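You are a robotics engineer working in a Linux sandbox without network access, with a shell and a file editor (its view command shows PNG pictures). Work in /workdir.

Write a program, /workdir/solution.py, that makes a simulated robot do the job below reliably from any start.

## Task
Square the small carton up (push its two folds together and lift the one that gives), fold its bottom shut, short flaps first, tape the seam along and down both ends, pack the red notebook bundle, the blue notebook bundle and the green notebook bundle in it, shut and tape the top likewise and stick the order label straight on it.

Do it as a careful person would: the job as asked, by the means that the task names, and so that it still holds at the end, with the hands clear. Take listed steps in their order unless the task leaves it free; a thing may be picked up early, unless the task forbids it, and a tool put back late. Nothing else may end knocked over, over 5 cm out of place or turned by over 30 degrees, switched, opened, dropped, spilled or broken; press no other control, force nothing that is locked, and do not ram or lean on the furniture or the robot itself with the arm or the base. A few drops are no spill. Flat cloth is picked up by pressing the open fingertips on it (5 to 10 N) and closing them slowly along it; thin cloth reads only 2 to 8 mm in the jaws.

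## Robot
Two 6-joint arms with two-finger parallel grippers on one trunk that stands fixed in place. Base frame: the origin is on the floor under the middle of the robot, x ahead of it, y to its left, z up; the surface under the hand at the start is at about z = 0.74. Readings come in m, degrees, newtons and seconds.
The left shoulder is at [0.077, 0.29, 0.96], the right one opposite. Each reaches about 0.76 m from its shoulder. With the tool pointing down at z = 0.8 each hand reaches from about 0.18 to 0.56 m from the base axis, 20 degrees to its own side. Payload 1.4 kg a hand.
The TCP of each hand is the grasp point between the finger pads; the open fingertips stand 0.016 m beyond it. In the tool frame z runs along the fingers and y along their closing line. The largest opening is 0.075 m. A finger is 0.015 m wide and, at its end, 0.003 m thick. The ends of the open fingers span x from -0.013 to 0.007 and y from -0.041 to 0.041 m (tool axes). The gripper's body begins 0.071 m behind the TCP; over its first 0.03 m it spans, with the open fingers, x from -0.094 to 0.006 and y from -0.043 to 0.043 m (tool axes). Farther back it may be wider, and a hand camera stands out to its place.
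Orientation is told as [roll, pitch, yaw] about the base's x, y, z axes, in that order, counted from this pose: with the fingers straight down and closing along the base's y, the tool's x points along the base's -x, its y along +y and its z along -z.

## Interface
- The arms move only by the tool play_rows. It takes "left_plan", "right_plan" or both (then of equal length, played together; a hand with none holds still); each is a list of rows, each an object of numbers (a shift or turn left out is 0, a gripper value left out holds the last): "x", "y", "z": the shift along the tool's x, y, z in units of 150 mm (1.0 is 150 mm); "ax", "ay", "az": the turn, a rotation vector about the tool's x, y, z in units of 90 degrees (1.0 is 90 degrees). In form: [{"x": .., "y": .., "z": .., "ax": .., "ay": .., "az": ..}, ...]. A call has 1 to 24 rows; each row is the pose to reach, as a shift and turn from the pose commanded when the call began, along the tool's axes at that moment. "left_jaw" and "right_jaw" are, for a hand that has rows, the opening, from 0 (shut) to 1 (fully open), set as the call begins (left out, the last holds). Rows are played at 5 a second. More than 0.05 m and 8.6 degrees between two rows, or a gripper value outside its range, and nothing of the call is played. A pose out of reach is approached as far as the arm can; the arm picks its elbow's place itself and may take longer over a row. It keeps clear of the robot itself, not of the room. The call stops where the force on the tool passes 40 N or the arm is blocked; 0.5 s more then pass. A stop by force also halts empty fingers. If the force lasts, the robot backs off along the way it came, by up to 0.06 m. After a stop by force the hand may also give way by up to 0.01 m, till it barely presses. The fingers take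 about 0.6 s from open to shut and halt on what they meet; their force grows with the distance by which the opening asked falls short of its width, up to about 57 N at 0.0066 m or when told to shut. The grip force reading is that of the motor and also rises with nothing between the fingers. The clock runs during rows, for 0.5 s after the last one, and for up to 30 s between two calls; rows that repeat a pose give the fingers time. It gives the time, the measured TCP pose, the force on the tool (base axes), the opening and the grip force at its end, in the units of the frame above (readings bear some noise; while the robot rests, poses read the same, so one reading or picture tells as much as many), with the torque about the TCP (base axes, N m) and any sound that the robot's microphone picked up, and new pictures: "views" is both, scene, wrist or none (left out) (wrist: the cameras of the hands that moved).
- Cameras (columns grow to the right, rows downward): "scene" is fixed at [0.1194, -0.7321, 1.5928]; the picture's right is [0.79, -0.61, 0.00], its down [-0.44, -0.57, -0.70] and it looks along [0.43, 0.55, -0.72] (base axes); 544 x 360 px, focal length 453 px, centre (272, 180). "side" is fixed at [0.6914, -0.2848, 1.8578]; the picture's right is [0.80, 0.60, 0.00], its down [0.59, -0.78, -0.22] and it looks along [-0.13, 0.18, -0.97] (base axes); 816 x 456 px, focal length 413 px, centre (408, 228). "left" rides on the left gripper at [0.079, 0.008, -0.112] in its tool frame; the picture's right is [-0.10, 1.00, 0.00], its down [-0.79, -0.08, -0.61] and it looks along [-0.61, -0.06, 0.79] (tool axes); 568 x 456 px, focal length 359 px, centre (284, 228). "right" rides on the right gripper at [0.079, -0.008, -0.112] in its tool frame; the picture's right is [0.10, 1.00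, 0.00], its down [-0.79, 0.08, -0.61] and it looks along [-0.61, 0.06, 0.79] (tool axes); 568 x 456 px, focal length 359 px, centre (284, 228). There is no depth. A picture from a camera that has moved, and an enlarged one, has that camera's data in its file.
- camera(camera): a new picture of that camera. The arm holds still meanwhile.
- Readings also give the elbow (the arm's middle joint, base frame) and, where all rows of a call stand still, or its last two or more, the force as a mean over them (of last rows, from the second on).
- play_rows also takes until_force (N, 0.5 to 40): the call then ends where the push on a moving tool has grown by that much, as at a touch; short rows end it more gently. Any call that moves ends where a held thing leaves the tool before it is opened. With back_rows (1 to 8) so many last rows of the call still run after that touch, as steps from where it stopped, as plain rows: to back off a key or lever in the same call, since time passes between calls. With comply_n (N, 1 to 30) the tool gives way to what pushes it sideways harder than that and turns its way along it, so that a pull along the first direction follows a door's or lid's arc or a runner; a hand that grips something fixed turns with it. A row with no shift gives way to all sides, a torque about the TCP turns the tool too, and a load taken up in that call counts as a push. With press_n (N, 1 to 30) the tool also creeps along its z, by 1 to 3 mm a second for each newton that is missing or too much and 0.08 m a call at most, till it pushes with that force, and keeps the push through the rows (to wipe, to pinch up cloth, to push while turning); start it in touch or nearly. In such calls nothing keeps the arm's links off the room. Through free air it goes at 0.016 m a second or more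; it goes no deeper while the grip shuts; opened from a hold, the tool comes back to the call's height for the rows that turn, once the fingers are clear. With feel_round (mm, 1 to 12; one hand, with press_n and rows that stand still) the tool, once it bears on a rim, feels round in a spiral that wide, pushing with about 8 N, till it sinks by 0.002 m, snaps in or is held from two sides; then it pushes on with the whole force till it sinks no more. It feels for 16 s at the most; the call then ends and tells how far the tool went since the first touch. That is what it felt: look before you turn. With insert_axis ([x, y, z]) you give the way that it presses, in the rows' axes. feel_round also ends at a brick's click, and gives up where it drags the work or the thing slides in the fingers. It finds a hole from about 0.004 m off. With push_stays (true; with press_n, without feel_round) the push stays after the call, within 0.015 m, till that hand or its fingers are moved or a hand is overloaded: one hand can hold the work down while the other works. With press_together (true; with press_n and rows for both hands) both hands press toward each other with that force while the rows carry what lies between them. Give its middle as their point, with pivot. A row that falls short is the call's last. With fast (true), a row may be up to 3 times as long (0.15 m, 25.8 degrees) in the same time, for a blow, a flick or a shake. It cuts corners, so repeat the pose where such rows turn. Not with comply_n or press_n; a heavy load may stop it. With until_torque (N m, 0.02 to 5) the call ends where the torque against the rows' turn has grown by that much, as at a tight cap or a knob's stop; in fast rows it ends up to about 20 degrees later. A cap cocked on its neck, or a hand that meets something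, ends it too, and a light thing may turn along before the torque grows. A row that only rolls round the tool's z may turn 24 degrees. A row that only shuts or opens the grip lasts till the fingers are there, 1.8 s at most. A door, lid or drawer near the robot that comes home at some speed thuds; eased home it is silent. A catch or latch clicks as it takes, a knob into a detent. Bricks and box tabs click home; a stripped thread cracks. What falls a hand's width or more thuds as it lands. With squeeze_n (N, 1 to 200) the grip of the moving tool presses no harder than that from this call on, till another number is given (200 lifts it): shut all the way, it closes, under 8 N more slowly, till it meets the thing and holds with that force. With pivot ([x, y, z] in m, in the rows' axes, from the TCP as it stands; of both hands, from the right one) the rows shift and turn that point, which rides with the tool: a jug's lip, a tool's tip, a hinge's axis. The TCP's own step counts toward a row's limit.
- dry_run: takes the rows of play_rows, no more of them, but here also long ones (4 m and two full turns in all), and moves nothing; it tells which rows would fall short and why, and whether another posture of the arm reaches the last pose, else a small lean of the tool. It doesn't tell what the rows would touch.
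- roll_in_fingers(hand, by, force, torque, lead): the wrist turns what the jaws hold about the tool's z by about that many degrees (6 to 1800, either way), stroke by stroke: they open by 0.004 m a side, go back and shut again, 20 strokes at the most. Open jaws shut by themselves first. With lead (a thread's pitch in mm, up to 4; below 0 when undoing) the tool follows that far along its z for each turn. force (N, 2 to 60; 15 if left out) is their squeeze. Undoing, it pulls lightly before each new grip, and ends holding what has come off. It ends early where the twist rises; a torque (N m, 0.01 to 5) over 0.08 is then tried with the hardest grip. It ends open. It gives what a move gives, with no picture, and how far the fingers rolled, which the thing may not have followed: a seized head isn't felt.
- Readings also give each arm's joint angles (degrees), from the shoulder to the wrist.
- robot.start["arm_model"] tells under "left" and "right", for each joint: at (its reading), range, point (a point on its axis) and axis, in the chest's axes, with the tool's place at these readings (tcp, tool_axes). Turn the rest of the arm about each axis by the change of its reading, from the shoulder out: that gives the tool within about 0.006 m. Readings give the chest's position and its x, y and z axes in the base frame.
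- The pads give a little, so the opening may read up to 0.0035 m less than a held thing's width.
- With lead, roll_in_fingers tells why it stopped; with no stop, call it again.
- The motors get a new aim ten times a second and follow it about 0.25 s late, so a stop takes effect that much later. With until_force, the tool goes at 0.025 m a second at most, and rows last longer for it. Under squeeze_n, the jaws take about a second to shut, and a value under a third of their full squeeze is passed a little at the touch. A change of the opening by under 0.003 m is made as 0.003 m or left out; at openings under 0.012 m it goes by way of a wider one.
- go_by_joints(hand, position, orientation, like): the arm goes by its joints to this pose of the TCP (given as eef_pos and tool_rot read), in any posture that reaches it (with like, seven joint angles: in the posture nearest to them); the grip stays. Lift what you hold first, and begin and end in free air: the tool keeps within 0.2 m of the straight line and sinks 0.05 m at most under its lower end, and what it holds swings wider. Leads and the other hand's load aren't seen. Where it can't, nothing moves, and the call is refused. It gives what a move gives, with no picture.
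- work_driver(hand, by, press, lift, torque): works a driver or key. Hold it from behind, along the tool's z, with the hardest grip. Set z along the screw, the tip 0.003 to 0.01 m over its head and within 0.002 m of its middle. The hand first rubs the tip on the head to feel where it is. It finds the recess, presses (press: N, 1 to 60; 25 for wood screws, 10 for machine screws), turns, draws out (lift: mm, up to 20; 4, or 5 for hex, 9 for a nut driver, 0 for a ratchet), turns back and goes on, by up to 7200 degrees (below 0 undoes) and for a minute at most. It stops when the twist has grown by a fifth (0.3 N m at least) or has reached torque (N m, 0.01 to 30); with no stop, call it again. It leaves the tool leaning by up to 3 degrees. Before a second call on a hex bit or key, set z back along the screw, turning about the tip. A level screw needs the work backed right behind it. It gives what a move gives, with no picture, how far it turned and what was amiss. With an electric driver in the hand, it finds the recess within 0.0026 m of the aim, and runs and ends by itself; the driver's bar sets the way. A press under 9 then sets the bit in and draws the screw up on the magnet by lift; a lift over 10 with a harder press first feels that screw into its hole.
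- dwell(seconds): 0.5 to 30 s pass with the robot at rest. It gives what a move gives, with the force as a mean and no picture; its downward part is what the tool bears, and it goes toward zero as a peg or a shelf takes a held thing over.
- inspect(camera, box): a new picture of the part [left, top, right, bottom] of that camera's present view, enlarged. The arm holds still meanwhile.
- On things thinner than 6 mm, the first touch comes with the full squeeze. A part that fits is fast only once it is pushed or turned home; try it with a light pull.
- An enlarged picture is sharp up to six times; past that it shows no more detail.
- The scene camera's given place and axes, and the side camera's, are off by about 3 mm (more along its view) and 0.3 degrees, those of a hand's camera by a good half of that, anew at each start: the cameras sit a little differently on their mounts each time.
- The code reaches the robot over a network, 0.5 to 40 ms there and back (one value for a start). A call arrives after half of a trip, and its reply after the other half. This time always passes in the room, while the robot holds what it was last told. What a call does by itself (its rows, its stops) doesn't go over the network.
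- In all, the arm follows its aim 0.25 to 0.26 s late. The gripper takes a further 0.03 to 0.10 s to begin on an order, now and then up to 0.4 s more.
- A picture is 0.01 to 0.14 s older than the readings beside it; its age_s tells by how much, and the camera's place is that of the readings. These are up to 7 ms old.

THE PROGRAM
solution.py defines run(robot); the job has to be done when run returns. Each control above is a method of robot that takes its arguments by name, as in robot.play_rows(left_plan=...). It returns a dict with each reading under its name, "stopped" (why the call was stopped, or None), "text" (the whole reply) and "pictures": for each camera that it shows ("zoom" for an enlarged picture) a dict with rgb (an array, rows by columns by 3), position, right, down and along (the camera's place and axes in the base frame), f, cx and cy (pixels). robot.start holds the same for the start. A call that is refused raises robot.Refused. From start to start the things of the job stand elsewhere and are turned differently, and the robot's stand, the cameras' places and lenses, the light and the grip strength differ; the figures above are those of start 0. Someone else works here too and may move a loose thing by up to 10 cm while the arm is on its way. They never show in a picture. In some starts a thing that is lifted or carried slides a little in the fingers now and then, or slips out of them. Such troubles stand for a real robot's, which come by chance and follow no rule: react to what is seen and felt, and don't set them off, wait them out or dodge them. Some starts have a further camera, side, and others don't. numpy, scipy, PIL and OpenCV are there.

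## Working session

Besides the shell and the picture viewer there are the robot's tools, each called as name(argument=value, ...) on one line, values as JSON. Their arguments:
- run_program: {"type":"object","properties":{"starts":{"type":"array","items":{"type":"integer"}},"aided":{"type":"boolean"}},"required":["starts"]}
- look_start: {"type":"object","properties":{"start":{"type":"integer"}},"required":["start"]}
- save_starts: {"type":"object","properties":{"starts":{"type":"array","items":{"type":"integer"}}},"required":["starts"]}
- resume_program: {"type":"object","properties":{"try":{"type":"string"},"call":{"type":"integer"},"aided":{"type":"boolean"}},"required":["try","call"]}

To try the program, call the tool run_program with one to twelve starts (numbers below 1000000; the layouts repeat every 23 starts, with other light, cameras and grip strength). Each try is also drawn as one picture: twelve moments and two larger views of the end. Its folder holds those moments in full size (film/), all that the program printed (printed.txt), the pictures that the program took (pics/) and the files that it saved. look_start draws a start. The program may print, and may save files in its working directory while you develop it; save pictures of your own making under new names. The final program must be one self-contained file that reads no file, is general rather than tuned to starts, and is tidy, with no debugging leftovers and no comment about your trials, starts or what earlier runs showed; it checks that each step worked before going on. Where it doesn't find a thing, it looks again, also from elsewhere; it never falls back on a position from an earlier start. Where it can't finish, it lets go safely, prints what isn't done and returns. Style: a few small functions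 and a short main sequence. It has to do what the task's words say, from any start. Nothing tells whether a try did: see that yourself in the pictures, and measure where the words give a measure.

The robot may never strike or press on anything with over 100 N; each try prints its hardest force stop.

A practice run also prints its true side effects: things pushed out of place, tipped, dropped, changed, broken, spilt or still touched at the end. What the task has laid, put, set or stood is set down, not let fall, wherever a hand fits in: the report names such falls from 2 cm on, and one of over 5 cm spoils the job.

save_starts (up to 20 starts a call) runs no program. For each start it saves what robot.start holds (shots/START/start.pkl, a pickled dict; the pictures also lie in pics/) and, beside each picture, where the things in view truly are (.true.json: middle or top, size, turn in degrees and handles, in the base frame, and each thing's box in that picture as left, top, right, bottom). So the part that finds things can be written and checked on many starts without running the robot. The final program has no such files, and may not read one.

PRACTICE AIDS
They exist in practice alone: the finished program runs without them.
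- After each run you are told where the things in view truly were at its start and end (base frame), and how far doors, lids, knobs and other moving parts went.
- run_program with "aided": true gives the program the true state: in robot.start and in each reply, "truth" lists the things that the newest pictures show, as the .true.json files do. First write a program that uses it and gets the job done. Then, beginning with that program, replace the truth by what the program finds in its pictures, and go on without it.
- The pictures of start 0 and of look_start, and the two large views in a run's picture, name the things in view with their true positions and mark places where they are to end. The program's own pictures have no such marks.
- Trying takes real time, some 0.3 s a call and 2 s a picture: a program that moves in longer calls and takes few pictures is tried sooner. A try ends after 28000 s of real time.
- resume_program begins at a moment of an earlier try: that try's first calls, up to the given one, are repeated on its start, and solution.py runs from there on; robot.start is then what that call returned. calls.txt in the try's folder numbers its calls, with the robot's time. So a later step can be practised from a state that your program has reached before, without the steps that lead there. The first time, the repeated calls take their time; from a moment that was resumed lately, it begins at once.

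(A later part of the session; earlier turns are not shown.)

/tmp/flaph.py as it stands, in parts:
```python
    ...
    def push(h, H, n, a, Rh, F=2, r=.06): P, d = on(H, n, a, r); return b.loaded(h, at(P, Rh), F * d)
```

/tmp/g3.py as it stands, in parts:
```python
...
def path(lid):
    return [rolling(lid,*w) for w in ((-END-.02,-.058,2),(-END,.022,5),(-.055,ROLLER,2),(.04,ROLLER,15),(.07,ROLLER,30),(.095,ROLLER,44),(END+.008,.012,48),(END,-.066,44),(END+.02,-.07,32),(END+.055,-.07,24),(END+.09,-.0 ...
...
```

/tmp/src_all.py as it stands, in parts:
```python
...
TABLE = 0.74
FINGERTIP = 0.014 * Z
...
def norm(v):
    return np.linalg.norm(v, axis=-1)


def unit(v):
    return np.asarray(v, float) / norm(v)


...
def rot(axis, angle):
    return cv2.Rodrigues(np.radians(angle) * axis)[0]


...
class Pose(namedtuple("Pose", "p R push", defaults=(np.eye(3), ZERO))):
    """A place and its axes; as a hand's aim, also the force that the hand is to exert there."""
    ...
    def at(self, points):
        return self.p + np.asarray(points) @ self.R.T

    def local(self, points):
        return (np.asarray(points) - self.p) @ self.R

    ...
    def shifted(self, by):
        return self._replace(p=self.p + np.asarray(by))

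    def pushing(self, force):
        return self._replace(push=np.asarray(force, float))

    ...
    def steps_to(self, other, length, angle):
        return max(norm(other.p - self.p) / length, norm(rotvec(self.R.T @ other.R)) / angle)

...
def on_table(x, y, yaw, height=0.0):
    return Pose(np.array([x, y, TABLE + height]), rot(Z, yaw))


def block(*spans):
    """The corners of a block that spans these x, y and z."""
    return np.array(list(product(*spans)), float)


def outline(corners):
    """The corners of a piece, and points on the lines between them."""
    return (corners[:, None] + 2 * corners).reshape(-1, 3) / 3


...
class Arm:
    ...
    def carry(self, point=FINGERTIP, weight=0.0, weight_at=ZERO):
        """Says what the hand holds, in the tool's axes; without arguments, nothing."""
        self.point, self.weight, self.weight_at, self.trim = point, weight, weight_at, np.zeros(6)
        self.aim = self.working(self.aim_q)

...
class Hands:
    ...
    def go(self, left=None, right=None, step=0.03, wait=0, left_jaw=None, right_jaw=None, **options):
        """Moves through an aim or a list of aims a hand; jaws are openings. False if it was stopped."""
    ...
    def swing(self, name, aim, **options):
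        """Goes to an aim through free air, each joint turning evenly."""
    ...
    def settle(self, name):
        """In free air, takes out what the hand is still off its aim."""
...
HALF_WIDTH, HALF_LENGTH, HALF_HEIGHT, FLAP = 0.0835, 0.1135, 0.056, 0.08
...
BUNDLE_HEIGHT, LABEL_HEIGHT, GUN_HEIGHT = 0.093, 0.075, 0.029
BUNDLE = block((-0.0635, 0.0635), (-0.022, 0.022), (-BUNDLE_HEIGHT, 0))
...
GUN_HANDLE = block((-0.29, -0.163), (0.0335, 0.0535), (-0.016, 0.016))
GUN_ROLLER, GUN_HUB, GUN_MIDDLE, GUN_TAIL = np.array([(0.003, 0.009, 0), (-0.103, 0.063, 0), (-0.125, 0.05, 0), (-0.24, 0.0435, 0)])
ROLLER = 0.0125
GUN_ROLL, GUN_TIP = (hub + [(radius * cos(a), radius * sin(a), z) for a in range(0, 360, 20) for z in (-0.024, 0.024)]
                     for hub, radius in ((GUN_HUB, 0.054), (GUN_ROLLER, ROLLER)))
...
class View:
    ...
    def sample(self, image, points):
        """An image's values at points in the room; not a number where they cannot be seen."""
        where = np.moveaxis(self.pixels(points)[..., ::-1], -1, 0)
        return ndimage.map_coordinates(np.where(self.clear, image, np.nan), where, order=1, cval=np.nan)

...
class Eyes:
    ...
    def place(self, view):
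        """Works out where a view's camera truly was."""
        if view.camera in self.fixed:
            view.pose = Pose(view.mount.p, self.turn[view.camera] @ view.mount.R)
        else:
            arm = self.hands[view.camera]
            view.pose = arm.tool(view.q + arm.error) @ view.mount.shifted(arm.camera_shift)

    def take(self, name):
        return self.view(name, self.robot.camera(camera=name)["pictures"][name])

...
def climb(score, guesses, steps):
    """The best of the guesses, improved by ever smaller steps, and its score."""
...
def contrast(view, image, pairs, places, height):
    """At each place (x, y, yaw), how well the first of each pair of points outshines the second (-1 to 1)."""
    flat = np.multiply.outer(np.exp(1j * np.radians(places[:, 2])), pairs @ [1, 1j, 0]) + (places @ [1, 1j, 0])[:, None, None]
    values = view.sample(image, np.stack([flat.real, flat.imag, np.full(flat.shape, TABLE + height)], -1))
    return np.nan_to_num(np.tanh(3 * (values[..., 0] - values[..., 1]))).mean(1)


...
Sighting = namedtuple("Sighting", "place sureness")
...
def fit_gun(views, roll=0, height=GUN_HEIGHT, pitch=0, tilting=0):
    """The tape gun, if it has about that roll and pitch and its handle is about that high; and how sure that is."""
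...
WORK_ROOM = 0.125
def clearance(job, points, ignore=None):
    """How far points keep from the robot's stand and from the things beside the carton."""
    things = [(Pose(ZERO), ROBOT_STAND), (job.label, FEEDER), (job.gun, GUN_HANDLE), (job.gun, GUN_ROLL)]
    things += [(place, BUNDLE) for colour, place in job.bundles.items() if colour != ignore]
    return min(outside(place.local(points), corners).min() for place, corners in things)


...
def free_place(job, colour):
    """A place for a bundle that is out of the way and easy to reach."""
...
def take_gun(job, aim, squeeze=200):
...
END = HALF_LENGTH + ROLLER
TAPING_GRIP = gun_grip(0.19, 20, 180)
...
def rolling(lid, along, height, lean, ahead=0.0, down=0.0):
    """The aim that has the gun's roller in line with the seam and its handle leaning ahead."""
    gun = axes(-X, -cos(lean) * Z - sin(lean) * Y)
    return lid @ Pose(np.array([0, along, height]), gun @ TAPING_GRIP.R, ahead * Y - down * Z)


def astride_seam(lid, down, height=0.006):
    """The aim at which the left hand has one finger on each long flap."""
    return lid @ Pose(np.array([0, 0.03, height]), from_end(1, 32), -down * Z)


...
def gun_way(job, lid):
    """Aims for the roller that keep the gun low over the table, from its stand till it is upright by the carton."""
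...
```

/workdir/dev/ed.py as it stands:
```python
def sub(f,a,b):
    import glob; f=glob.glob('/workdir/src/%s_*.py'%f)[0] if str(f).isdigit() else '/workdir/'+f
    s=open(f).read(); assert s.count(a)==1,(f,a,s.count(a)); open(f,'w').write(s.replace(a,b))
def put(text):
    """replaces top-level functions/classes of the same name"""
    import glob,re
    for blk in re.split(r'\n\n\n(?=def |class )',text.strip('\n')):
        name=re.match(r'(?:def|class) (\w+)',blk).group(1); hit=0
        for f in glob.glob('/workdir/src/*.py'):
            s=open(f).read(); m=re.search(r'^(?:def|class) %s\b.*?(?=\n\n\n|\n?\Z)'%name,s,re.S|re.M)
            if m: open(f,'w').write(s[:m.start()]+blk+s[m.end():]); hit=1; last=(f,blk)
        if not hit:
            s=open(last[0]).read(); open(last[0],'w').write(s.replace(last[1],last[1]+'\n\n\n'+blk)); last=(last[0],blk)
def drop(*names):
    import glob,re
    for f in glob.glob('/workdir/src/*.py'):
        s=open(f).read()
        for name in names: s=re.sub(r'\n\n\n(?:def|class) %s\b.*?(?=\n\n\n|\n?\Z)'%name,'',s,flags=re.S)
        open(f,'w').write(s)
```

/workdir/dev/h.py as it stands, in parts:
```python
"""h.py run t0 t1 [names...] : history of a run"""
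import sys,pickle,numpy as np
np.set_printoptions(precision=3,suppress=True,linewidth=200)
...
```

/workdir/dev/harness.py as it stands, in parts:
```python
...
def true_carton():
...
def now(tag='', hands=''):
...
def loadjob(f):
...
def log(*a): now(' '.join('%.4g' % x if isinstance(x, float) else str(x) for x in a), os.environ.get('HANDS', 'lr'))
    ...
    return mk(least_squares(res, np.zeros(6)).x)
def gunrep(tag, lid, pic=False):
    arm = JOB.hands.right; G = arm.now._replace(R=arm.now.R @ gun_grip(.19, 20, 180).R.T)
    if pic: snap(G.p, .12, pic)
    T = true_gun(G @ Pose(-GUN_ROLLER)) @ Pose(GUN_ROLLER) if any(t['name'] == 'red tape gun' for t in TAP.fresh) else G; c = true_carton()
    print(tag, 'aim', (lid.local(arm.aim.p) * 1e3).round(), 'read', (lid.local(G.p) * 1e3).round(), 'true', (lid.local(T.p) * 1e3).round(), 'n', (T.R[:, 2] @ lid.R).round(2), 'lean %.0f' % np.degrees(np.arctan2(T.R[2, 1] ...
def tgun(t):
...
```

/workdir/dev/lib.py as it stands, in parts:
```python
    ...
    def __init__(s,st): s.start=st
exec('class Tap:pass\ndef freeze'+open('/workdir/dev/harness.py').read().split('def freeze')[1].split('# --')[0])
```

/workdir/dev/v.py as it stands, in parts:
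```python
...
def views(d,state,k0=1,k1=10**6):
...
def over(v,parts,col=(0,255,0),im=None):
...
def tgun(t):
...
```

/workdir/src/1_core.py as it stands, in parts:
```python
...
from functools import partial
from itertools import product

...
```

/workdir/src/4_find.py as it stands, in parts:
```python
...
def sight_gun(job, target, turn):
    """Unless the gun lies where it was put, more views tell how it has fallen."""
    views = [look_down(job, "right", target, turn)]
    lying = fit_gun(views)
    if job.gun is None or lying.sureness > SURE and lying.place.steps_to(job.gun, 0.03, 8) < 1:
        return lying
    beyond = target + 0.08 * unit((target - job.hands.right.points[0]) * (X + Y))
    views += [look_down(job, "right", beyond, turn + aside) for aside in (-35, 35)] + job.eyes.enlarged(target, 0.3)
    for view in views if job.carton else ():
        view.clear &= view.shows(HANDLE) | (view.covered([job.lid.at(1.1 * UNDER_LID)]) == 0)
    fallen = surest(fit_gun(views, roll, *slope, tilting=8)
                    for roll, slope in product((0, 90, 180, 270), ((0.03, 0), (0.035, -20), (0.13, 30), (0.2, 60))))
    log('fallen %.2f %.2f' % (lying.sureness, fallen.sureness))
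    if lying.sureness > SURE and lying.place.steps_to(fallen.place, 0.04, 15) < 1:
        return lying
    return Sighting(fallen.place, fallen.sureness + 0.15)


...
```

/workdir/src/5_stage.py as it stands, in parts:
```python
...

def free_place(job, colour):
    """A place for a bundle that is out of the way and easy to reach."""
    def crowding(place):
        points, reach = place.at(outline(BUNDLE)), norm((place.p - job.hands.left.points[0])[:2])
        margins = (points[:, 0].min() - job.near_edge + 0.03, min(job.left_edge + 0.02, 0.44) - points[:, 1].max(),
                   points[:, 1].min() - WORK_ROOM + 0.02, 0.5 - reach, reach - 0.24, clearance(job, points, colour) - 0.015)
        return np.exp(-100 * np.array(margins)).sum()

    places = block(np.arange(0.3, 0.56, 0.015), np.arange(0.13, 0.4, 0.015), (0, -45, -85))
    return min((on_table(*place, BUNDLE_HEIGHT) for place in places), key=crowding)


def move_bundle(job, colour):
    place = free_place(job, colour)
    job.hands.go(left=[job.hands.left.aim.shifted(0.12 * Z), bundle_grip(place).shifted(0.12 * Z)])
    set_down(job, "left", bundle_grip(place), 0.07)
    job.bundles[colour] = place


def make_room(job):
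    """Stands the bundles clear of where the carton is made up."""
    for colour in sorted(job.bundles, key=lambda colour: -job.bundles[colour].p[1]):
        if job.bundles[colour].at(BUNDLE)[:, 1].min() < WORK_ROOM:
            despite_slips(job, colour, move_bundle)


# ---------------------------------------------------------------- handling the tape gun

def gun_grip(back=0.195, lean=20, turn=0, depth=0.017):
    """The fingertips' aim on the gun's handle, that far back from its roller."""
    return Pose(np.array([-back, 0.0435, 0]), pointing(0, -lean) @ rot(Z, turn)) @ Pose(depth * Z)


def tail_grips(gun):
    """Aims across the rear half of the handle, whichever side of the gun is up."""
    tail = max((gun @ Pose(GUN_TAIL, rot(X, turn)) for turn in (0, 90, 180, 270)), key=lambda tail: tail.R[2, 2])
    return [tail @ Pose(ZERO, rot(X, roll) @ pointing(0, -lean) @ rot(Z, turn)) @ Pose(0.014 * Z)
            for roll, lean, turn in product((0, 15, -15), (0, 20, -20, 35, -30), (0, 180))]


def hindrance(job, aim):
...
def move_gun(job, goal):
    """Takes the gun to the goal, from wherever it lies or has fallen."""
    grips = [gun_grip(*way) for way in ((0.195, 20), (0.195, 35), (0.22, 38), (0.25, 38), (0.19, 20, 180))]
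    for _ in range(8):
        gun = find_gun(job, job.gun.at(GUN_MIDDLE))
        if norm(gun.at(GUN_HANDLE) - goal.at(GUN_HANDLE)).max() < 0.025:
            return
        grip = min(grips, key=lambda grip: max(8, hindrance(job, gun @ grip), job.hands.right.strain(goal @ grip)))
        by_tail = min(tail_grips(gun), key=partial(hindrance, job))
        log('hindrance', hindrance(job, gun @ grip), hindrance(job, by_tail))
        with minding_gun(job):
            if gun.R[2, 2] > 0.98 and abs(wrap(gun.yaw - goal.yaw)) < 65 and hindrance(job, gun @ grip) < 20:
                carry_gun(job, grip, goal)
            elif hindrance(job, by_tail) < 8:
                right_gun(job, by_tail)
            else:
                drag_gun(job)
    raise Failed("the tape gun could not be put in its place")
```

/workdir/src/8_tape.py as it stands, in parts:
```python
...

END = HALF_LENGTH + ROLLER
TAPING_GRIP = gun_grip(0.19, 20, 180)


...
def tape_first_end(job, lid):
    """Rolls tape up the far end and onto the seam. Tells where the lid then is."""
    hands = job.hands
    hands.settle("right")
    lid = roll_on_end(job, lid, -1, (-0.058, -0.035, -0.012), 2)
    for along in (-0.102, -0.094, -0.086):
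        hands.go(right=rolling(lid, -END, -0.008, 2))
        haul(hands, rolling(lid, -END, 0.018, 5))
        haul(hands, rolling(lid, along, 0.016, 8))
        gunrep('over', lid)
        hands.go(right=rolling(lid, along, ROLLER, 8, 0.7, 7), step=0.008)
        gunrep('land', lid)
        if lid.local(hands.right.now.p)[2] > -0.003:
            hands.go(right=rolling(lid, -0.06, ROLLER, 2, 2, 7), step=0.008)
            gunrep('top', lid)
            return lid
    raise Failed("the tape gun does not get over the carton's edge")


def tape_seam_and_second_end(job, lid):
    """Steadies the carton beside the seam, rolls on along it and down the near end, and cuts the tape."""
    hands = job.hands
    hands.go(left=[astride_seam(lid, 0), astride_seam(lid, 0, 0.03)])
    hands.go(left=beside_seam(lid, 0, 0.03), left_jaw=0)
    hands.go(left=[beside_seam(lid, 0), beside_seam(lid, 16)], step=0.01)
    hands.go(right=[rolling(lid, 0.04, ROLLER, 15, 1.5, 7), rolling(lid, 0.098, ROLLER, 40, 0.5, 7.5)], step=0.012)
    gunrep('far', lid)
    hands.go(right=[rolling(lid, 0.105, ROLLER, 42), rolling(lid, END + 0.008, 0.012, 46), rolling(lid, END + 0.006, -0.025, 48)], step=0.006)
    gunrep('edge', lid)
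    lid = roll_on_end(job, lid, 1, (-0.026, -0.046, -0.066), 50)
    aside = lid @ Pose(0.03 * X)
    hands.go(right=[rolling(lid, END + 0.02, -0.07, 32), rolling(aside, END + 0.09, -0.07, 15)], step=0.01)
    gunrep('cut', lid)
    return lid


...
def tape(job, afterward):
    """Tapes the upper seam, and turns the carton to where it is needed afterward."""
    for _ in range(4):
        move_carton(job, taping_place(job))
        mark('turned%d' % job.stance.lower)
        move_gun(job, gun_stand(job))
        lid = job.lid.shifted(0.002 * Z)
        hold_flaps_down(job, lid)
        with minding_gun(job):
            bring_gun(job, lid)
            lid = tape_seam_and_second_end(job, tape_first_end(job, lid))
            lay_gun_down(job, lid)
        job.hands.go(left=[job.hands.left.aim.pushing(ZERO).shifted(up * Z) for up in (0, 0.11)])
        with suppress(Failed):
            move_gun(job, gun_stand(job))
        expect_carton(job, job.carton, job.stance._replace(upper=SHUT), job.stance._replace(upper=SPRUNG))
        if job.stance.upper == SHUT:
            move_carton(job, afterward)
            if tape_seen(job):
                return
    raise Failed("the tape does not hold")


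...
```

```bash
cd /workdir && python3 dev/h.py 080_start129 95 110 l bundle | sed 's/  */ /g' | cut -c1-200; python3 - <<'E'
import sys; sys.path.insert(0,'/workdir/dev')
from lib import *
job=loadjob('/workdir/runs/080_start129/state_1.pkl'); print(job.near_edge,job.left_edge,{c:(p.p.round(3),round(p.yaw)) for c,p in job.bundles.items()}); p=free_place(job,'red'); print(p.p,p.yaw)
E
python3 dev/h.py 080_start122 0 175 r gun | grep -E "pick|take_gun|let_go|sight" | sed 's/  */ /g' | cut -c1-150 | head -24; grep -nE "seek|find_gun|handle|hindrance" runs/080_start122/log.txt | cut -c1-110 | head -20
```

```text
95.3 espite_slips>take_bundle>pick>grip l[0.468 0.055 0.816] w0.0436 F[ 4. -2. 0.] | [0.481 0.057 0.786] y-80.0 t0 | [0.51 0.155 0.786] y-96.0 t0 | [0.504 0.302 0.786] y67.0 t0 
99.9 ake_room>despite_slips>move_bundle l[0.388 0.27 0.942] w0.0436 F[ 8. -1. -1.] | [0.387 0.259 0.914] y-175.0 t2 | [0.51 0.155 0.786] y-96.0 t0 | [0.504 0.302 0.786] y67.0 t0 
101.2 despite_slips>move_bundle>set_down l[0.388 0.271 0.832] w0.0436 F[ 2. -2. 1.] | [0.387 0.259 0.805] y-175.0 t1 | [0.51 0.155 0.786] y-96.0 t0 | [0.504 0.302 0.786] y67.0 t0 
102.0 _slips>move_bundle>set_down>settle l[0.385 0.271 0.828] w0.0436 F[-5. 1. -3.] | [0.384 0.259 0.801] y-175.0 t2 | [0.51 0.155 0.786] y-96.0 t0 | [0.504 0.302 0.786] y67.0 t0 
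102.7 _slips>move_bundle>set_down>settle l[0.391 0.27 0.833] w0.0436 F[-2. -1. -3.] | [0.39 0.259 0.805] y-175.0 t1 | [0.51 0.155 0.786] y-96.0 t0 | [0.504 0.302 0.786] y67.0 t0 
103.5 _slips>move_bundle>set_down>settle l[0.391 0.271 0.833] w0.0436 F[-2. -1. -3.] | [0.389 0.259 0.805] y-175.0 t1 | [0.51 0.155 0.786] y-96.0 t0 | [0.504 0.302 0.786] y67.0 t0 
104.8 despite_slips>move_bundle>set_down l[0.384 0.271 0.815] w0.0436 F[ 1. -0. 2.] | [0.382 0.26 0.788] y-175.0 t2 | [0.51 0.155 0.786] y-96.0 t0 | [0.504 0.302 0.786] y67.0 t0 
107.2 s>move_bundle>set_down>let_go>grip l[0.384 0.271 0.815] w0.0696 F[-1. -1. -1.] | [0.376 0.26 0.785] y-175.0 t8 | [0.51 0.155 0.786] y-96.0 t0 | [0.504 0.302 0.786] y67.0 t0 
108.6 _slips>move_bundle>set_down>let_go l[0.387 0.27 0.936] w0.0696 F[-1. 1. -3.] | [0.174 0.266 0.022] y-149.0 t90 | [0.51 0.155 0.786] y-96.0 t0 | [0.504 0.302 0.786] y67.0 t0 thud
109.4 eek>sight_gun>look_down>look>swing l[0.388 0.27 0.938] w0.0696 F[-2. 0. -4.] | [0.174 0.266 0.022] y-149.0 t90 | [0.51 0.155 0.786] y-96.0 t0 | [0.504 0.302 0.786] y67.0 t0 
0.38000000000000017 0.3900000000000001 {'red': (array([0.478, 0.064, 0.833]), 10), 'blue': (array([0.511, 0.161, 0.833]), -7), 'green': (array([0.503, 0.308, 0.833]), 157)}
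[0.39  0.265 0.833] -85.0
79.7 eek>sight_gun>look_down>look>swing r[ 0.449 -0.5 1.043] w0.0000 F[-11. 4. -8.] | [ 0.565 -0.431 0.769] y7.0 t0 
80.9 eek>sight_gun>look_down>look>swing r[ 0.486 -0.416 1.043] w0.0000 F[-9. 2. -6.] | [ 0.565 -0.431 0.769] y7.0 t0 
85.0 spite_slips>take_bundle>pick>swing r[ 0.486 -0.415 1.043] w0.0000 F[-6. 1. -4.] | [ 0.565 -0.431 0.769] y7.0 t0 
86.1 oom>despite_slips>take_bundle>pick r[ 0.486 -0.415 1.043] w0.0000 F[-6. 1. -5.] | [ 0.565 -0.431 0.769] y7.0 t0 
86.9 pite_slips>take_bundle>pick>settle r[ 0.486 -0.415 1.043] w0.0000 F[-5. 1. -3.] | [ 0.565 -0.431 0.769] y7.0 t0 
87.6 pite_slips>take_bundle>pick>settle r[ 0.486 -0.415 1.043] w0.0000 F[-5. 1. -4.] | [ 0.565 -0.431 0.769] y7.0 t0 
88.3 pite_slips>take_bundle>pick>settle r[ 0.486 -0.415 1.043] w0.0000 F[-5. 1. -5.] | [ 0.565 -0.431 0.769] y7.0 t0 
89.3 oom>despite_slips>take_bundle>pick r[ 0.486 -0.415 1.043] w0.0000 F[-6. 1. -4.] | [ 0.565 -0.431 0.769] y7.0 t0 
90.0 pite_slips>take_bundle>pick>settle r[ 0.486 -0.415 1.043] w0.0000 F[-4. 0. -4.] | [ 0.565 -0.431 0.769] y7.0 t0 
90.8 pite_slips>take_bundle>pick>settle r[ 0.486 -0.415 1.043] w0.0000 F[-6. 1. -4.] | [ 0.565 -0.431 0.769] y7.0 t0 
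91.5 pite_slips>take_bundle>pick>settle r[ 0.486 -0.415 1.043] w0.0000 F[-6. 1. -5.] | [ 0.565 -0.431 0.769] y7.0 t0 
93.0 espite_slips>take_bundle>pick>grip r[ 0.486 -0.415 1.043] w0.0000 F[-5. 0. -5.] | [ 0.565 -0.431 0.769] y7.0 t0 
102.1 s>move_bundle>set_down>let_go>grip r[ 0.486 -0.415 1.043] w0.0000 F[-4. 1. -5.] | [ 0.565 -0.431 0.769] y7.0 t0 
103.4 _slips>move_bundle>set_down>let_go r[ 0.486 -0.415 1.043] w0.0000 F[-5. 1. -5.] | [ 0.565 -0.431 0.769] y7.0 t0 
104.1 eek>sight_gun>look_down>look>swing r[ 0.486 -0.416 1.043] w0.0000 F[-5. 1. -4.] | [ 0.565 -0.431 0.769] y7.0 t0 
107.0 _gun>carry_gun>take_gun>pick>swing r[ 0.53 -0.461 0.901] w0.0749 F[3. 0. 3.] | [ 0.565 -0.431 0.769] y7.0 t0 
108.1 p>move_gun>carry_gun>take_gun>pick r[ 0.534 -0.465 0.83 ] w0.0749 F[0. 1. 3.] | [ 0.565 -0.431 0.769] y7.0 t0 
108.9 gun>carry_gun>take_gun>pick>settle r[ 0.525 -0.46 0.815] w0.0749 F[ 5. -2. -0.] | [ 0.565 -0.431 0.769] y7.0 t0 
109.6 gun>carry_gun>take_gun>pick>settle r[ 0.524 -0.458 0.817] w0.0749 F[-4. 1. -1.] | [ 0.565 -0.431 0.769] y7.0 t0 
110.3 gun>carry_gun>take_gun>pick>settle r[ 0.526 -0.459 0.819] w0.0749 F[-6. 2. -2.] | [ 0.565 -0.431 0.769] y7.0 t0 
111.3 p>move_gun>carry_gun>take_gun>pick r[ 0.538 -0.463 0.796] w0.0749 F[-5. -0. 6.] | [ 0.566 -0.431 0.769] y7.0 t0 
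112.0 gun>carry_gun>take_gun>pick>settle r[ 0.538 -0.464 0.794] w0.0749 F[ 1. -2. 12.] | [ 0.566 -0.431 0.769] y7.0 t0 
112.7 gun>carry_gun>take_gun>pick>settle r[ 0.538 -0.463 0.792] w0.0749 F[-6. -3. 15.] | [ 0.566 -0.431 0.769] y7.0 t0 
113.5 gun>carry_gun>take_gun>pick>settle r[ 0.538 -0.463 0.791] w0.0749 F[-9. -2. 19.] | [ 0.566 -0.431 0.769] y7.0 t0 
4:  seek 75s blue bundle (0.400 0.257 -13.0)
7:  seek 81s tape gun (0.725 -0.466 8.2)
8:  find_gun 81s true mid [ 0.578 -0.439  0.769] 7 [0. 0. 1.] tail err [17.  3.  0.] 1 deg
10:  seek 83s red bundle (0.475 0.106 2.3)
13:  seek 104s tape gun (0.727 -0.466 8.2)
14:  find_gun 104s true mid [ 0.578 -0.439  0.769] 7 [0. 0. 1.] tail err [18.  3.  0.] 1 deg
15:hindrance 0 0  [ 0.49  -0.156  0.746] (1.0, 0) l [0.342 0.16  0.928] e[-8. -1.  1.] F[-0.  1. -3.] r [ 0.49
16:handle 0.7015  [ 0.49  -0.156  0.746] (1.0, 0) l [0.342 0.16  0.928] e[-8. -1.  1.] F[ 0.  2. -3.] r [ 0.53
21:  seek 124s tape gun (0.716 -0.460 9.0)
22:  find_gun 124s true mid [ 0.579 -0.44   0.769] 7 [-0.  0.  1.] tail err [8. 4. 7.] 18 deg
23:hindrance 0 0  [ 0.49  -0.156  0.746] (1.0, 0) l [0.342 0.16  0.928] e[-8. -1.  1.] F[ 0.  1. -1.] r [ 0.46
24:handle 0.6525  [ 0.49  -0.156  0.746] (1.0, 0) l [0.342 0.16  0.928] e[-8. -1.  1.] F[ 0.  1. -3.] r [ 0.47
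27:  seek 179s tape gun (0.538 -0.494 48.9)
28:  find_gun 179s true mid [ 0.417 -0.56   0.769] 48 [-0.  0.  1.] tail err [4. 3. 6.] 16 deg
29:hindrance 0 0  [ 0.49  -0.156  0.746] (1.0, 0) l [0.342 0.16  0.928] e[-8. -1.  1.] F[ 0.  1. -2.] r [ 0.41
30:handle 0.6189  [ 0.49  -0.156  0.746] (1.0, 0) l [0.342 0.16  0.928] e[-8. -1.  1.] F[-1.  2. -2.] r [ 0.35
33:  seek 233s tape gun (0.537 -0.500 49.8)
34:  find_gun 233s true mid [ 0.408 -0.563  0.769] 52 [-0.  0.  1.] tail err [ 6.  3. -0.] 3 deg
35:hindrance 0 0  [ 0.49  -0.156  0.746] (1.0, 0) l [0.342 0.16  0.928] e[-8. -1.  1.] F[ 1.  1. -2.] r [ 0.42
36:handle 0.6324  [ 0.49  -0.156  0.746] (1.0, 0) l [0.342 0.16  0.928] e[-8. -1.  1.] F[-0.  1. -2.] r [ 0.38
```

```bash
cd /workdir && cat > /tmp/k.py <<'E'
import sys; sys.path.insert(0,'/workdir/dev')
from v import *
job,V=views('080_start122','2'); ims=[]
for v in V:
    if 100<v.t<112 and v.camera=='right':
        G=tgun(v.T['red tape gun']); F=fit_gun([v]); print(v.t,F.sureness,(F.place.at(GUN_TAIL)-G.at(GUN_TAIL))*1e3,(F.place.at(GUN_HUB)-G.at(GUN_HUB))*1e3)
        im=over(v,[G.at(p) for p in (GUN_HANDLE,GUN_ROLL,GUN_TIP)]); ims.append(over(v,[F.place.at(p) for p in (GUN_HANDLE,GUN_ROLL,GUN_TIP)],(0,0,255),im))
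cv2.imwrite('/tmp/m.png',np.hstack(ims)[...,::-1])
E
python3 /tmp/k.py; grep -h "calibrate" runs/080*/log.txt; for d in runs/080_* runs/076_*; do grep -h find_gun $d/log.txt | sed -E 's/.*tail err//; s/ +/ /g; s/\.//g; s/ deg//' | tr '\n' ';'; echo; done
```

```text
104.2 0.8145261293179805 [17.981  2.819  0.   ] [17.243  5.428 -0.   ]
110.3 0.7183266142356751 [18.045  3.841  0.   ] [17.967  4.126 -0.   ]
  calibrate 59s [ 0.43  -0.227 -0.093] 2.1415071413299542
  calibrate 58s [ 0.449 -0.259 -2.465] 1.8930776072818836
  calibrate 59s [ 0.447 -0.23  -3.729] 2.0551453123698415
  calibrate 60s [ 0.475 -0.236  4.174] 1.7544823387865114
  calibrate 59s [ 0.431 -0.227 -0.217] 1.8594191092222345
  calibrate 59s [ 0.487 -0.155  1.322] 1.8075817614853704
  calibrate 57s [ 0.422 -0.185 -7.559] 1.8175145367462853
  calibrate 60s [ 0.532 -0.208 20.952] 1.9355061147228945
 [-3 -3 -0] 1; [-0 -3 -0] 1; [-2 -3 0] 1; [-5 -3 0] 3; [-5 -2 0] 1; [-3 -0 0] 0; [-4 -1 0] 0; [-3 -1 0] 1; [-4 -2 0] 1; [-0 -1 0] 1; [-2 -2 0] 3; [-5 -3 0] 1; [-2 -0 0] 1;
 [ 6 -1 0] 1; [7 1 0] 0; [ 8 -3 -0] 2; [ 5 -3 -0] 2; [ 6 -1 0] 0; [ 3 -3 0] 0; [ 7 -2 -0] 1; [ 5 -4 -0] 0; [ 6 -1 -0] 0; [ 8 -2 0] 2; [ 5 -3 0] 0; [ 7 -2 -0] 2;
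 [ 3 -2 -0] 0; [ 6 2 -0] 1; [ 6 -0 -0] 0; [ 2 -4 -0] 1; [ 6 -0 -0] 2; [ 7 -2 -0] 0; [ 5 -3 -0] 1; [ 6 -1 -0] 1; [ 2 -2 -0] 1; [ 5 -3 0] 2; [ 3 -1 0] 1; [ 5 1 -0] 0;
 [ 2 3 -0] 1; [ 5 5 -0] 1; [ 7 2 -0] 2; [ 5 3 -0] 1;
 [-1 -1 -0] 1; [ 2 1 -0] 0; [0 0 0] 2; [-1 -2 0] 1; [-1 -1 0] 1; [ 2 -0 -0] 2; [-3 -1 -0] 0; [ 1 2 -0] 1; [-3 -0 -0] 1; [1 0 0] 0;
 [17 3 0] 1; [18 3 0] 1; [8 4 7] 18; [4 3 6] 16; [ 6 3 -0] 3; [12 -2 0] 0; [ 8 -1 0] 0; [7 0 0] 1; [12 -0 -0] 1; [ 9 -3 -0] 1; [13 -1 -0] 0; [ 7 -2 -0] 0; [18 3 -0] 1;
 [ 8 -4 0] 2; [ 7 -4 0] 3; [11 -5 -0] 2; [ 6 -5 -0] 1; [ 6 -6 -0] 2; [ 9 -5 0] 2; [ 7 -6 0] 2; [ 8 -5 -0] 2; [ 5 -5 -0] 1; [10 -5 -0] 3; [ 9 -4 -0] 2;
 [ 3 -2 0] 1; [ 3 -3 0] 2; [ 2 -4 -0] 1; [ 0 -7 -0] 0; [ 1 -6 -0] 1; [ 3 -5 0] 3; [ 3 -4 0] 1;

FAILED Failed('the tape gun is not to be seen') ['steps', 'tape_bottom', 'tape', 'despite_slips', 'bring_gun', 'take_gun', 'find_gun', 'g', 'seek'] 713;
```

View /tmp/m.png

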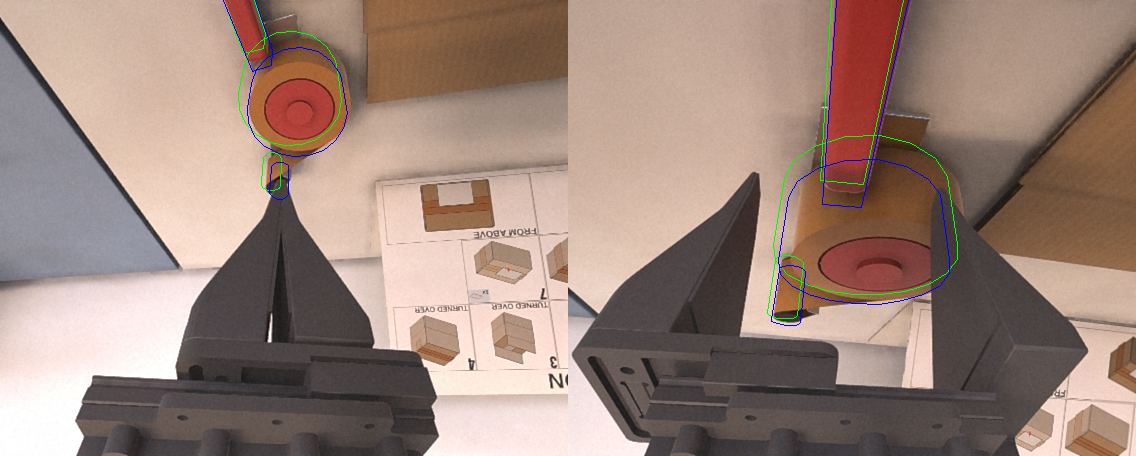

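```bash
cd /workdir && python3 - <<'E'
import sys; sys.path.insert(0,'dev')
from ed import *
sub(4,"steps_to(fallen.place, 0.04, 15)","steps_to(fallen.place, 0.04, 30)")
sub(5,"((0.195, 20), (0.195, 35),","((0.203, 24), (0.2, 35),")
put('''
def free_place(job, colour):
    """A place for a bundle that is well on the table, out of the way and easy to reach."""
    def crowding(place):
        points, reach = place.at(outline(BUNDLE)), norm((place.p - job.hands.left.points[0])[:2])
        on_top = min(place.p[0] - job.near_edge, job.left_edge - place.p[1])
        margins = (3 * (on_top - 0.035), 0.44 - points[:, 1].max(), points[:, 1].min() - WORK_ROOM + 0.02,
                   0.5 - reach, reach - 0.24, clearance(job, points, colour) - 0.015)
        return np.exp(-100 * np.array(margins)).sum()

    places = block(np.arange(0.3, 0.56, 0.015), np.arange(0.13, 0.4, 0.015), (0, -20, -45, -85))
    return min((on_table(*place, BUNDLE_HEIGHT) for place in places), key=crowding)


def bring_gun(job, lid):
    """Takes the gun to the far end of the seam, and lines its roller up as the left hand's camera sees it."""
    hands, arm = job.hands, job.hands.right
    take_gun(job, job.gun @ TAPING_GRIP)
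    arm.carry(FINGERTIP + TAPING_GRIP.local(GUN_ROLLER), arm.weight, arm.weight_at)
    hands.go(right=gun_way(job, lid) + [rolling(lid, -END - 0.02, 0.012, 2)])
    view = job.eyes.take("left")
    places = np.arange(-0.04, 0.04, 0.001)
    edges = band_edges(view, arm.now.p + 0.008 * Z + np.outer(places, lid.R[:, 0]), lid.R[:, 0], np.arange(0.002, 0.012, 0.002))
    gunrep('pic %.0f %.2f' % (1e3 * places[np.argmax(edges)], edges.max()), lid)
    if edges.max() > 0.25:
        arm.carry(arm.point + places[np.argmax(edges)] * lid.R[:, 0] @ arm.now.R, arm.weight, arm.weight_at)
    hands.go(right=rolling(lid, -END - 0.02, -0.06, 2))
    hands.settle("right")


def band_edges(view, middles, across, margins):
    """By how much a band as wide as the tape, at each of these middles, is more strongly coloured than what is beside it."""
    inner, outer = (view.sample(abs(view.tint), middles[:, None] + np.outer(np.outer((-1, 1), TAPE_HALF_WIDTH + side * margins), across))
                    for side in (-1, 1))
    return np.nan_to_num(inner - outer).mean(1)


def hold_flaps_down(job):
    """Presses the long flaps down with the left hand. Tells where its camera then sees the lid."""
    lid = job.lid.shifted(0.002 * Z)
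    job.hands.swing("left", astride_seam(lid, 0, 0.085), left_jaw=0.066)
    job.hands.settle("left")
    job.hands.go(left=[astride_seam(lid, 0, 0.045), astride_seam(lid, 5, 0.015), astride_seam(lid, 17)], step=0.01)
    seam, sureness = fit_seam(job.eyes.take("left"), lid)
    log('seam %.2f' % sureness, 1e3 * lid.local(seam.p)[0], seam.yaw - lid.yaw, true_lid(lid))
    return seam if sureness > 0.4 else lid


def fit_seam(view, lid):
    """The lid, by the dark gap between its flaps or by the tape over it; and how sure that is."""
    def seam(aside, turn):
        return lid @ Pose(aside * X, rot(Z, turn))

    def score(guesses):
        places = np.array([(*place.p[:2], place.yaw) for place in starmap(seam, guesses)])
        return np.maximum(contrast(view, view.light, gap, places, height), contrast(view, abs(view.tint), band, places, height))

    stations, height = list(product(np.arange(-0.06, 0.1, 0.01), (-1, 1))), lid.p[2] - TABLE
    gap = np.array([[(side * 0.005, y, 0), (0, y, 0)] for y, side in stations])
    band = np.array([[(side * (TAPE_HALF_WIDTH + by), y, 0) for by in (-0.002, 0.002)] for y, side in stations])
    values, sureness = climb(score, block(np.arange(-0.025, 0.025, 0.001), np.arange(-8, 8, 0.5)), (0.0005, 0.25))
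    return Sighting(seam(*values), sureness)


def roll_on_end(job, lid, side, heights, lean, aside):
    """Rolls tape along an end wall against the left hand, and follows the wall where it gives way. Tells where the lid then is.

    aside: how far beside the seam to aim, as the arm yields sideways to its own push.
    """
    hands, holding = job.hands, job.hands.left.aim
    for height in heights:
        hands.go(holding.pushing(holding.push + 2.5 * side * lid.R[:, 1]),
                 rolling(lid @ Pose(aside * X), side * END, height, lean, -5.5 * side), step=0.008)
        gunrep('wall', lid)
        across, along, _ = lid.local(hands.right.now.p)
        aside -= 0.4 * across
        lid = lid @ Pose(side * np.clip(side * along - END, -0.012, 0) * Y)
    hands.go(holding, rolling(lid, side * END, heights[-1], lean), step=0.008)
    return lid
''')
sub(1,"from itertools import product","from itertools import product, starmap")
sub(8,"END = HALF_LENGTH + ROLLER\n","END = HALF_LENGTH + ROLLER\nTAPE_HALF_WIDTH = 0.024\n")
sub(8,'''    hands.settle("right")
    lid = roll_on_end(job, lid, -1, (-0.058, -0.035, -0.012), 2)
''','''    lid = roll_on_end(job, lid, -1, (-0.062, -0.038, -0.014), 2, -0.006)
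''')
sub(8,"(-0.026, -0.046, -0.066), 50)","(-0.024, -0.038, -0.052, -0.066), 46, -0.013)")
sub(8,"END + 0.006, -0.025, 48)","END + 0.006, -0.025, 46)")
sub(8,"""        lid = job.lid.shifted(0.002 * Z)
        hold_flaps_down(job, lid)
""","""        lid = hold_flaps_down(job)
""")
sub('dev/harness.py',"def gunrep(tag","""def true_frame():
    T = {t['name']: t for t in TAP.fresh}; c = true_carton()
    if c is None: return None
    if 'small carton left wall' in T and 'small carton right wall' in T: y = unit(np.subtract(T['small carton left wall']['centre'], T['small carton right wall']['centre']))
    else: y = rot(Z, T['small carton']['yaw']) @ X
    y = y * np.sign(y[1]); x = unit(np.cross(y, Z)); return Pose(c + .058 * np.cross(x, y), np.column_stack([x, y, np.cross(x, y)]))
def true_lid(lid):
    F = true_frame(); return F and 'true %.0f %.1f' % (1e3 * lid.local(F.p)[0], F.yaw - lid.yaw)
def gunrep(tag""")
sub('dev/harness.py',"'F', (arm.force @ lid.R).round(), ","'REL', true_frame() and (true_frame().local(T.p) * 1e3).round(), ")
E
cat dev/lib.py | head -20; cat dev/stubs.py; cat > /tmp/k.py <<'E'
import sys; sys.path.insert(0,'/workdir/dev')
from v import *
job,V=views('082_start120','pic1',310,312); lid=job.lid.shifted(.002*Z); job=loadjob('runs/082_start120/state_pic1.pkl'); v=V[1]
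v.q=job.hands.left.q-job.hands.left.error; job.eyes.place(v)
seam,s=fit_seam(v,lid); print(s,lid.local(seam.p),seam.yaw-lid.yaw); arm=job.hands.right
places = np.arange(-0.04, 0.04, 0.001)
e=band_edges(v, arm.now.p + 0.008 * Z + np.outer(places, lid.R[:, 0]), lid.R[:, 0], np.arange(0.002, 0.012, 0.002)); print(places[e.argmax()],e.max(),seam.local(arm.now.p))
im=v.rgb.copy(); im[~v.clear]//=2; cv2.imwrite('/tmp/m.png',im[...,::-1])
E
python3 /tmp/k.py
```

```text
"""offline: the concatenated source as a namespace"""
import glob,pickle,json,os,sys
os.environ['OMP_NUM_THREADS']='1'
SRC=''.join(open(f).read() for f in sorted(glob.glob('/workdir/src/*.py')))
open('/tmp/src_all.py','w').write(SRC); exec(compile(SRC,'/tmp/src_all.py','exec'))
from PIL import Image
np.set_printoptions(precision=3,suppress=True,linewidth=170)
def start(i): return pickle.load(open(f'/workdir/shots/{i}/start.pkl','rb'))
def thing(T,name): return next((t for t in T if t['name']==name),None)
def truths(n):
    T={}
    for m in (n%23,n%23+23,n%23+46):
        for f in glob.glob(f'/workdir/shots/{m}/pics/*.true.json'):
            for t in json.load(open(f))['things']: T[(t['name'],str(np.round(t.get('centre',[0]),2)))]=t
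    return list(T.values())
def show(ims,cols=3,out='/tmp/m.png'):
    h=max(i.shape[0] for i in ims); w=max(i.shape[1] for i in ims); cols=min(cols,len(ims))
    m=np.zeros((h*((len(ims)+cols-1)//cols),w*cols,3),np.uint8)
    for k,i in enumerate(ims): m[k//cols*h:k//cols*h+i.shape[0],k%cols*w:k%cols*w+i.shape[1]]=i if i.ndim==3 else i[...,None]
    Image.fromarray(m).save(out)
def calibrate(eyes, views, flat): return flat, 0
def circle_views(job, name, target): return []
GUNS={14:(.863,-.605,16),18:(.663,-.456,10),21:(.584,-.587,-7),22:(.713,-.666,21),2:(.615,-.603,10),5:(.628,-.72,-6),9:(.627,-.696,-6)}
def fit_flat(views):
    if JOB.flat: return np.r_[JOB.flat.p[:2],JOB.flat.yaw],1
    T=TAP.start['truth']; t=next(t for t in T if t['name']=='small carton left wall'); b=next(t for t in T if t['name']=='small carton back wall'); u=unit(np.subtract(t['centre'],b['centre']))
    return np.r_[(t['centre']-.11*u)[:2],heading(u)-90],1
def sight_gun(job,target,turn):
    t=tr('red tape gun'); look_down(job,'right',target,turn)
    if JOB.gun is not None: return (JOB.gun if abs(JOB.gun.p[2]-.769)<.002 else tgun(0)),1
    return on_table(*GUNS.get(TAP.r.n) or (np.r_[(t['handles'][0]-rot(Z,t['yaw'])@[-.23,.0435,0])[:2],t['yaw']] if t else GUNS[2]),GUN_HEIGHT),1
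def fit_label(view): t=tr('order label'); return Sighting(on_table(*t['centre'][:2],t['yaw']+90,LABEL_HEIGHT),1)
def fit_bundle(view,c):
    if c in JOB.bundles: return Sighting(JOB.bundles[c],1)
    B=[t for t in TAP.start['truth'] if t['name']=='notebook bundle']+[dict(centre=[.35,.33],yaw=90),dict(centre=[.5,.33],yaw=90)]; t=B[list(BUNDLE_COLOURS).index(c)]; return Sighting(on_table(*t['centre'][:2],t['yaw']+90,BUNDLE_HEIGHT),1)
def table_edge(views,n,*a): return {14:(.385,.39),22:(.288,.286),9:(.234,.29)}.get(TAP.r.n,(.235,.34))[int(n[1])]
def find_carton(job,guess,*stances):
    job.stance=upper,lower,lying=(stances or [job.stance])[0]
    globals()['SHAPE']=block((-.136,.136),(-.114,.114),(0,.168)) if lying else block((-.084,.084),(-.114,.114),(0,.112+.08*cos(lower)+.08*cos(min(upper))))
    job.carton=on_table(*guess.p[:2],guess.yaw)
    carton_views(job,guess.p+.09*Z); job.skew=0; return 1
def tape_seen(job): return True
Eyes.take=lambda s,n:None
Eyes.enlarged=lambda s,*a:[]
Hands.grip0=Hands.grip
def grip(s,name,w,**k): return s.grip0(name,w or (.0435 if name=='left' else .021),**k) if {'pick','right_gun'} & {f.name for f in traceback.extract_stack()} else s.grip0(name,w,**k)
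Hands.grip=grip
GUNB = np.array([(0, 0, n, .014) for n in (-.016, .016)] + [(-.03, .018, 0, .028), (-.103, .063, 0, .056)] + [(a, .0435, 0, .018) for a in (-.17, -.2, -.23, -.255, -.278)])
pick0=pick
def pick(job,name,aim,width,opening,still,*a): return pick0(job,name,aim,width,opening,lambda v:True,*a)
class NoView:
    def shows(s,c): pass
Eyes.take=lambda s,n:NoView()
def blobs(*a): return JOB.carton.at([(0,y,0) for y in (-.052,0,.056)])[:,:2]
def gunlog(tag): pass
RNG=np.random.default_rng(0)
def tgun(t): return on_table(RNG.uniform(.4,.58),RNG.uniform(-.6,-.42),RNG.uniform(0,360),.029)@Pose(ZERO,rot(X,180*RNG.integers(2)))@Pose(-GUN_MIDDLE)
def label_on_feeder(job): return job.hands.left.width>.01
def label_seen(*a): return True
0.96523666 [ 0.003 -0.     0.   ] 0.8281250000000071
0.008000000000000042 0.571407 [-0.004 -0.149  0.019]
```

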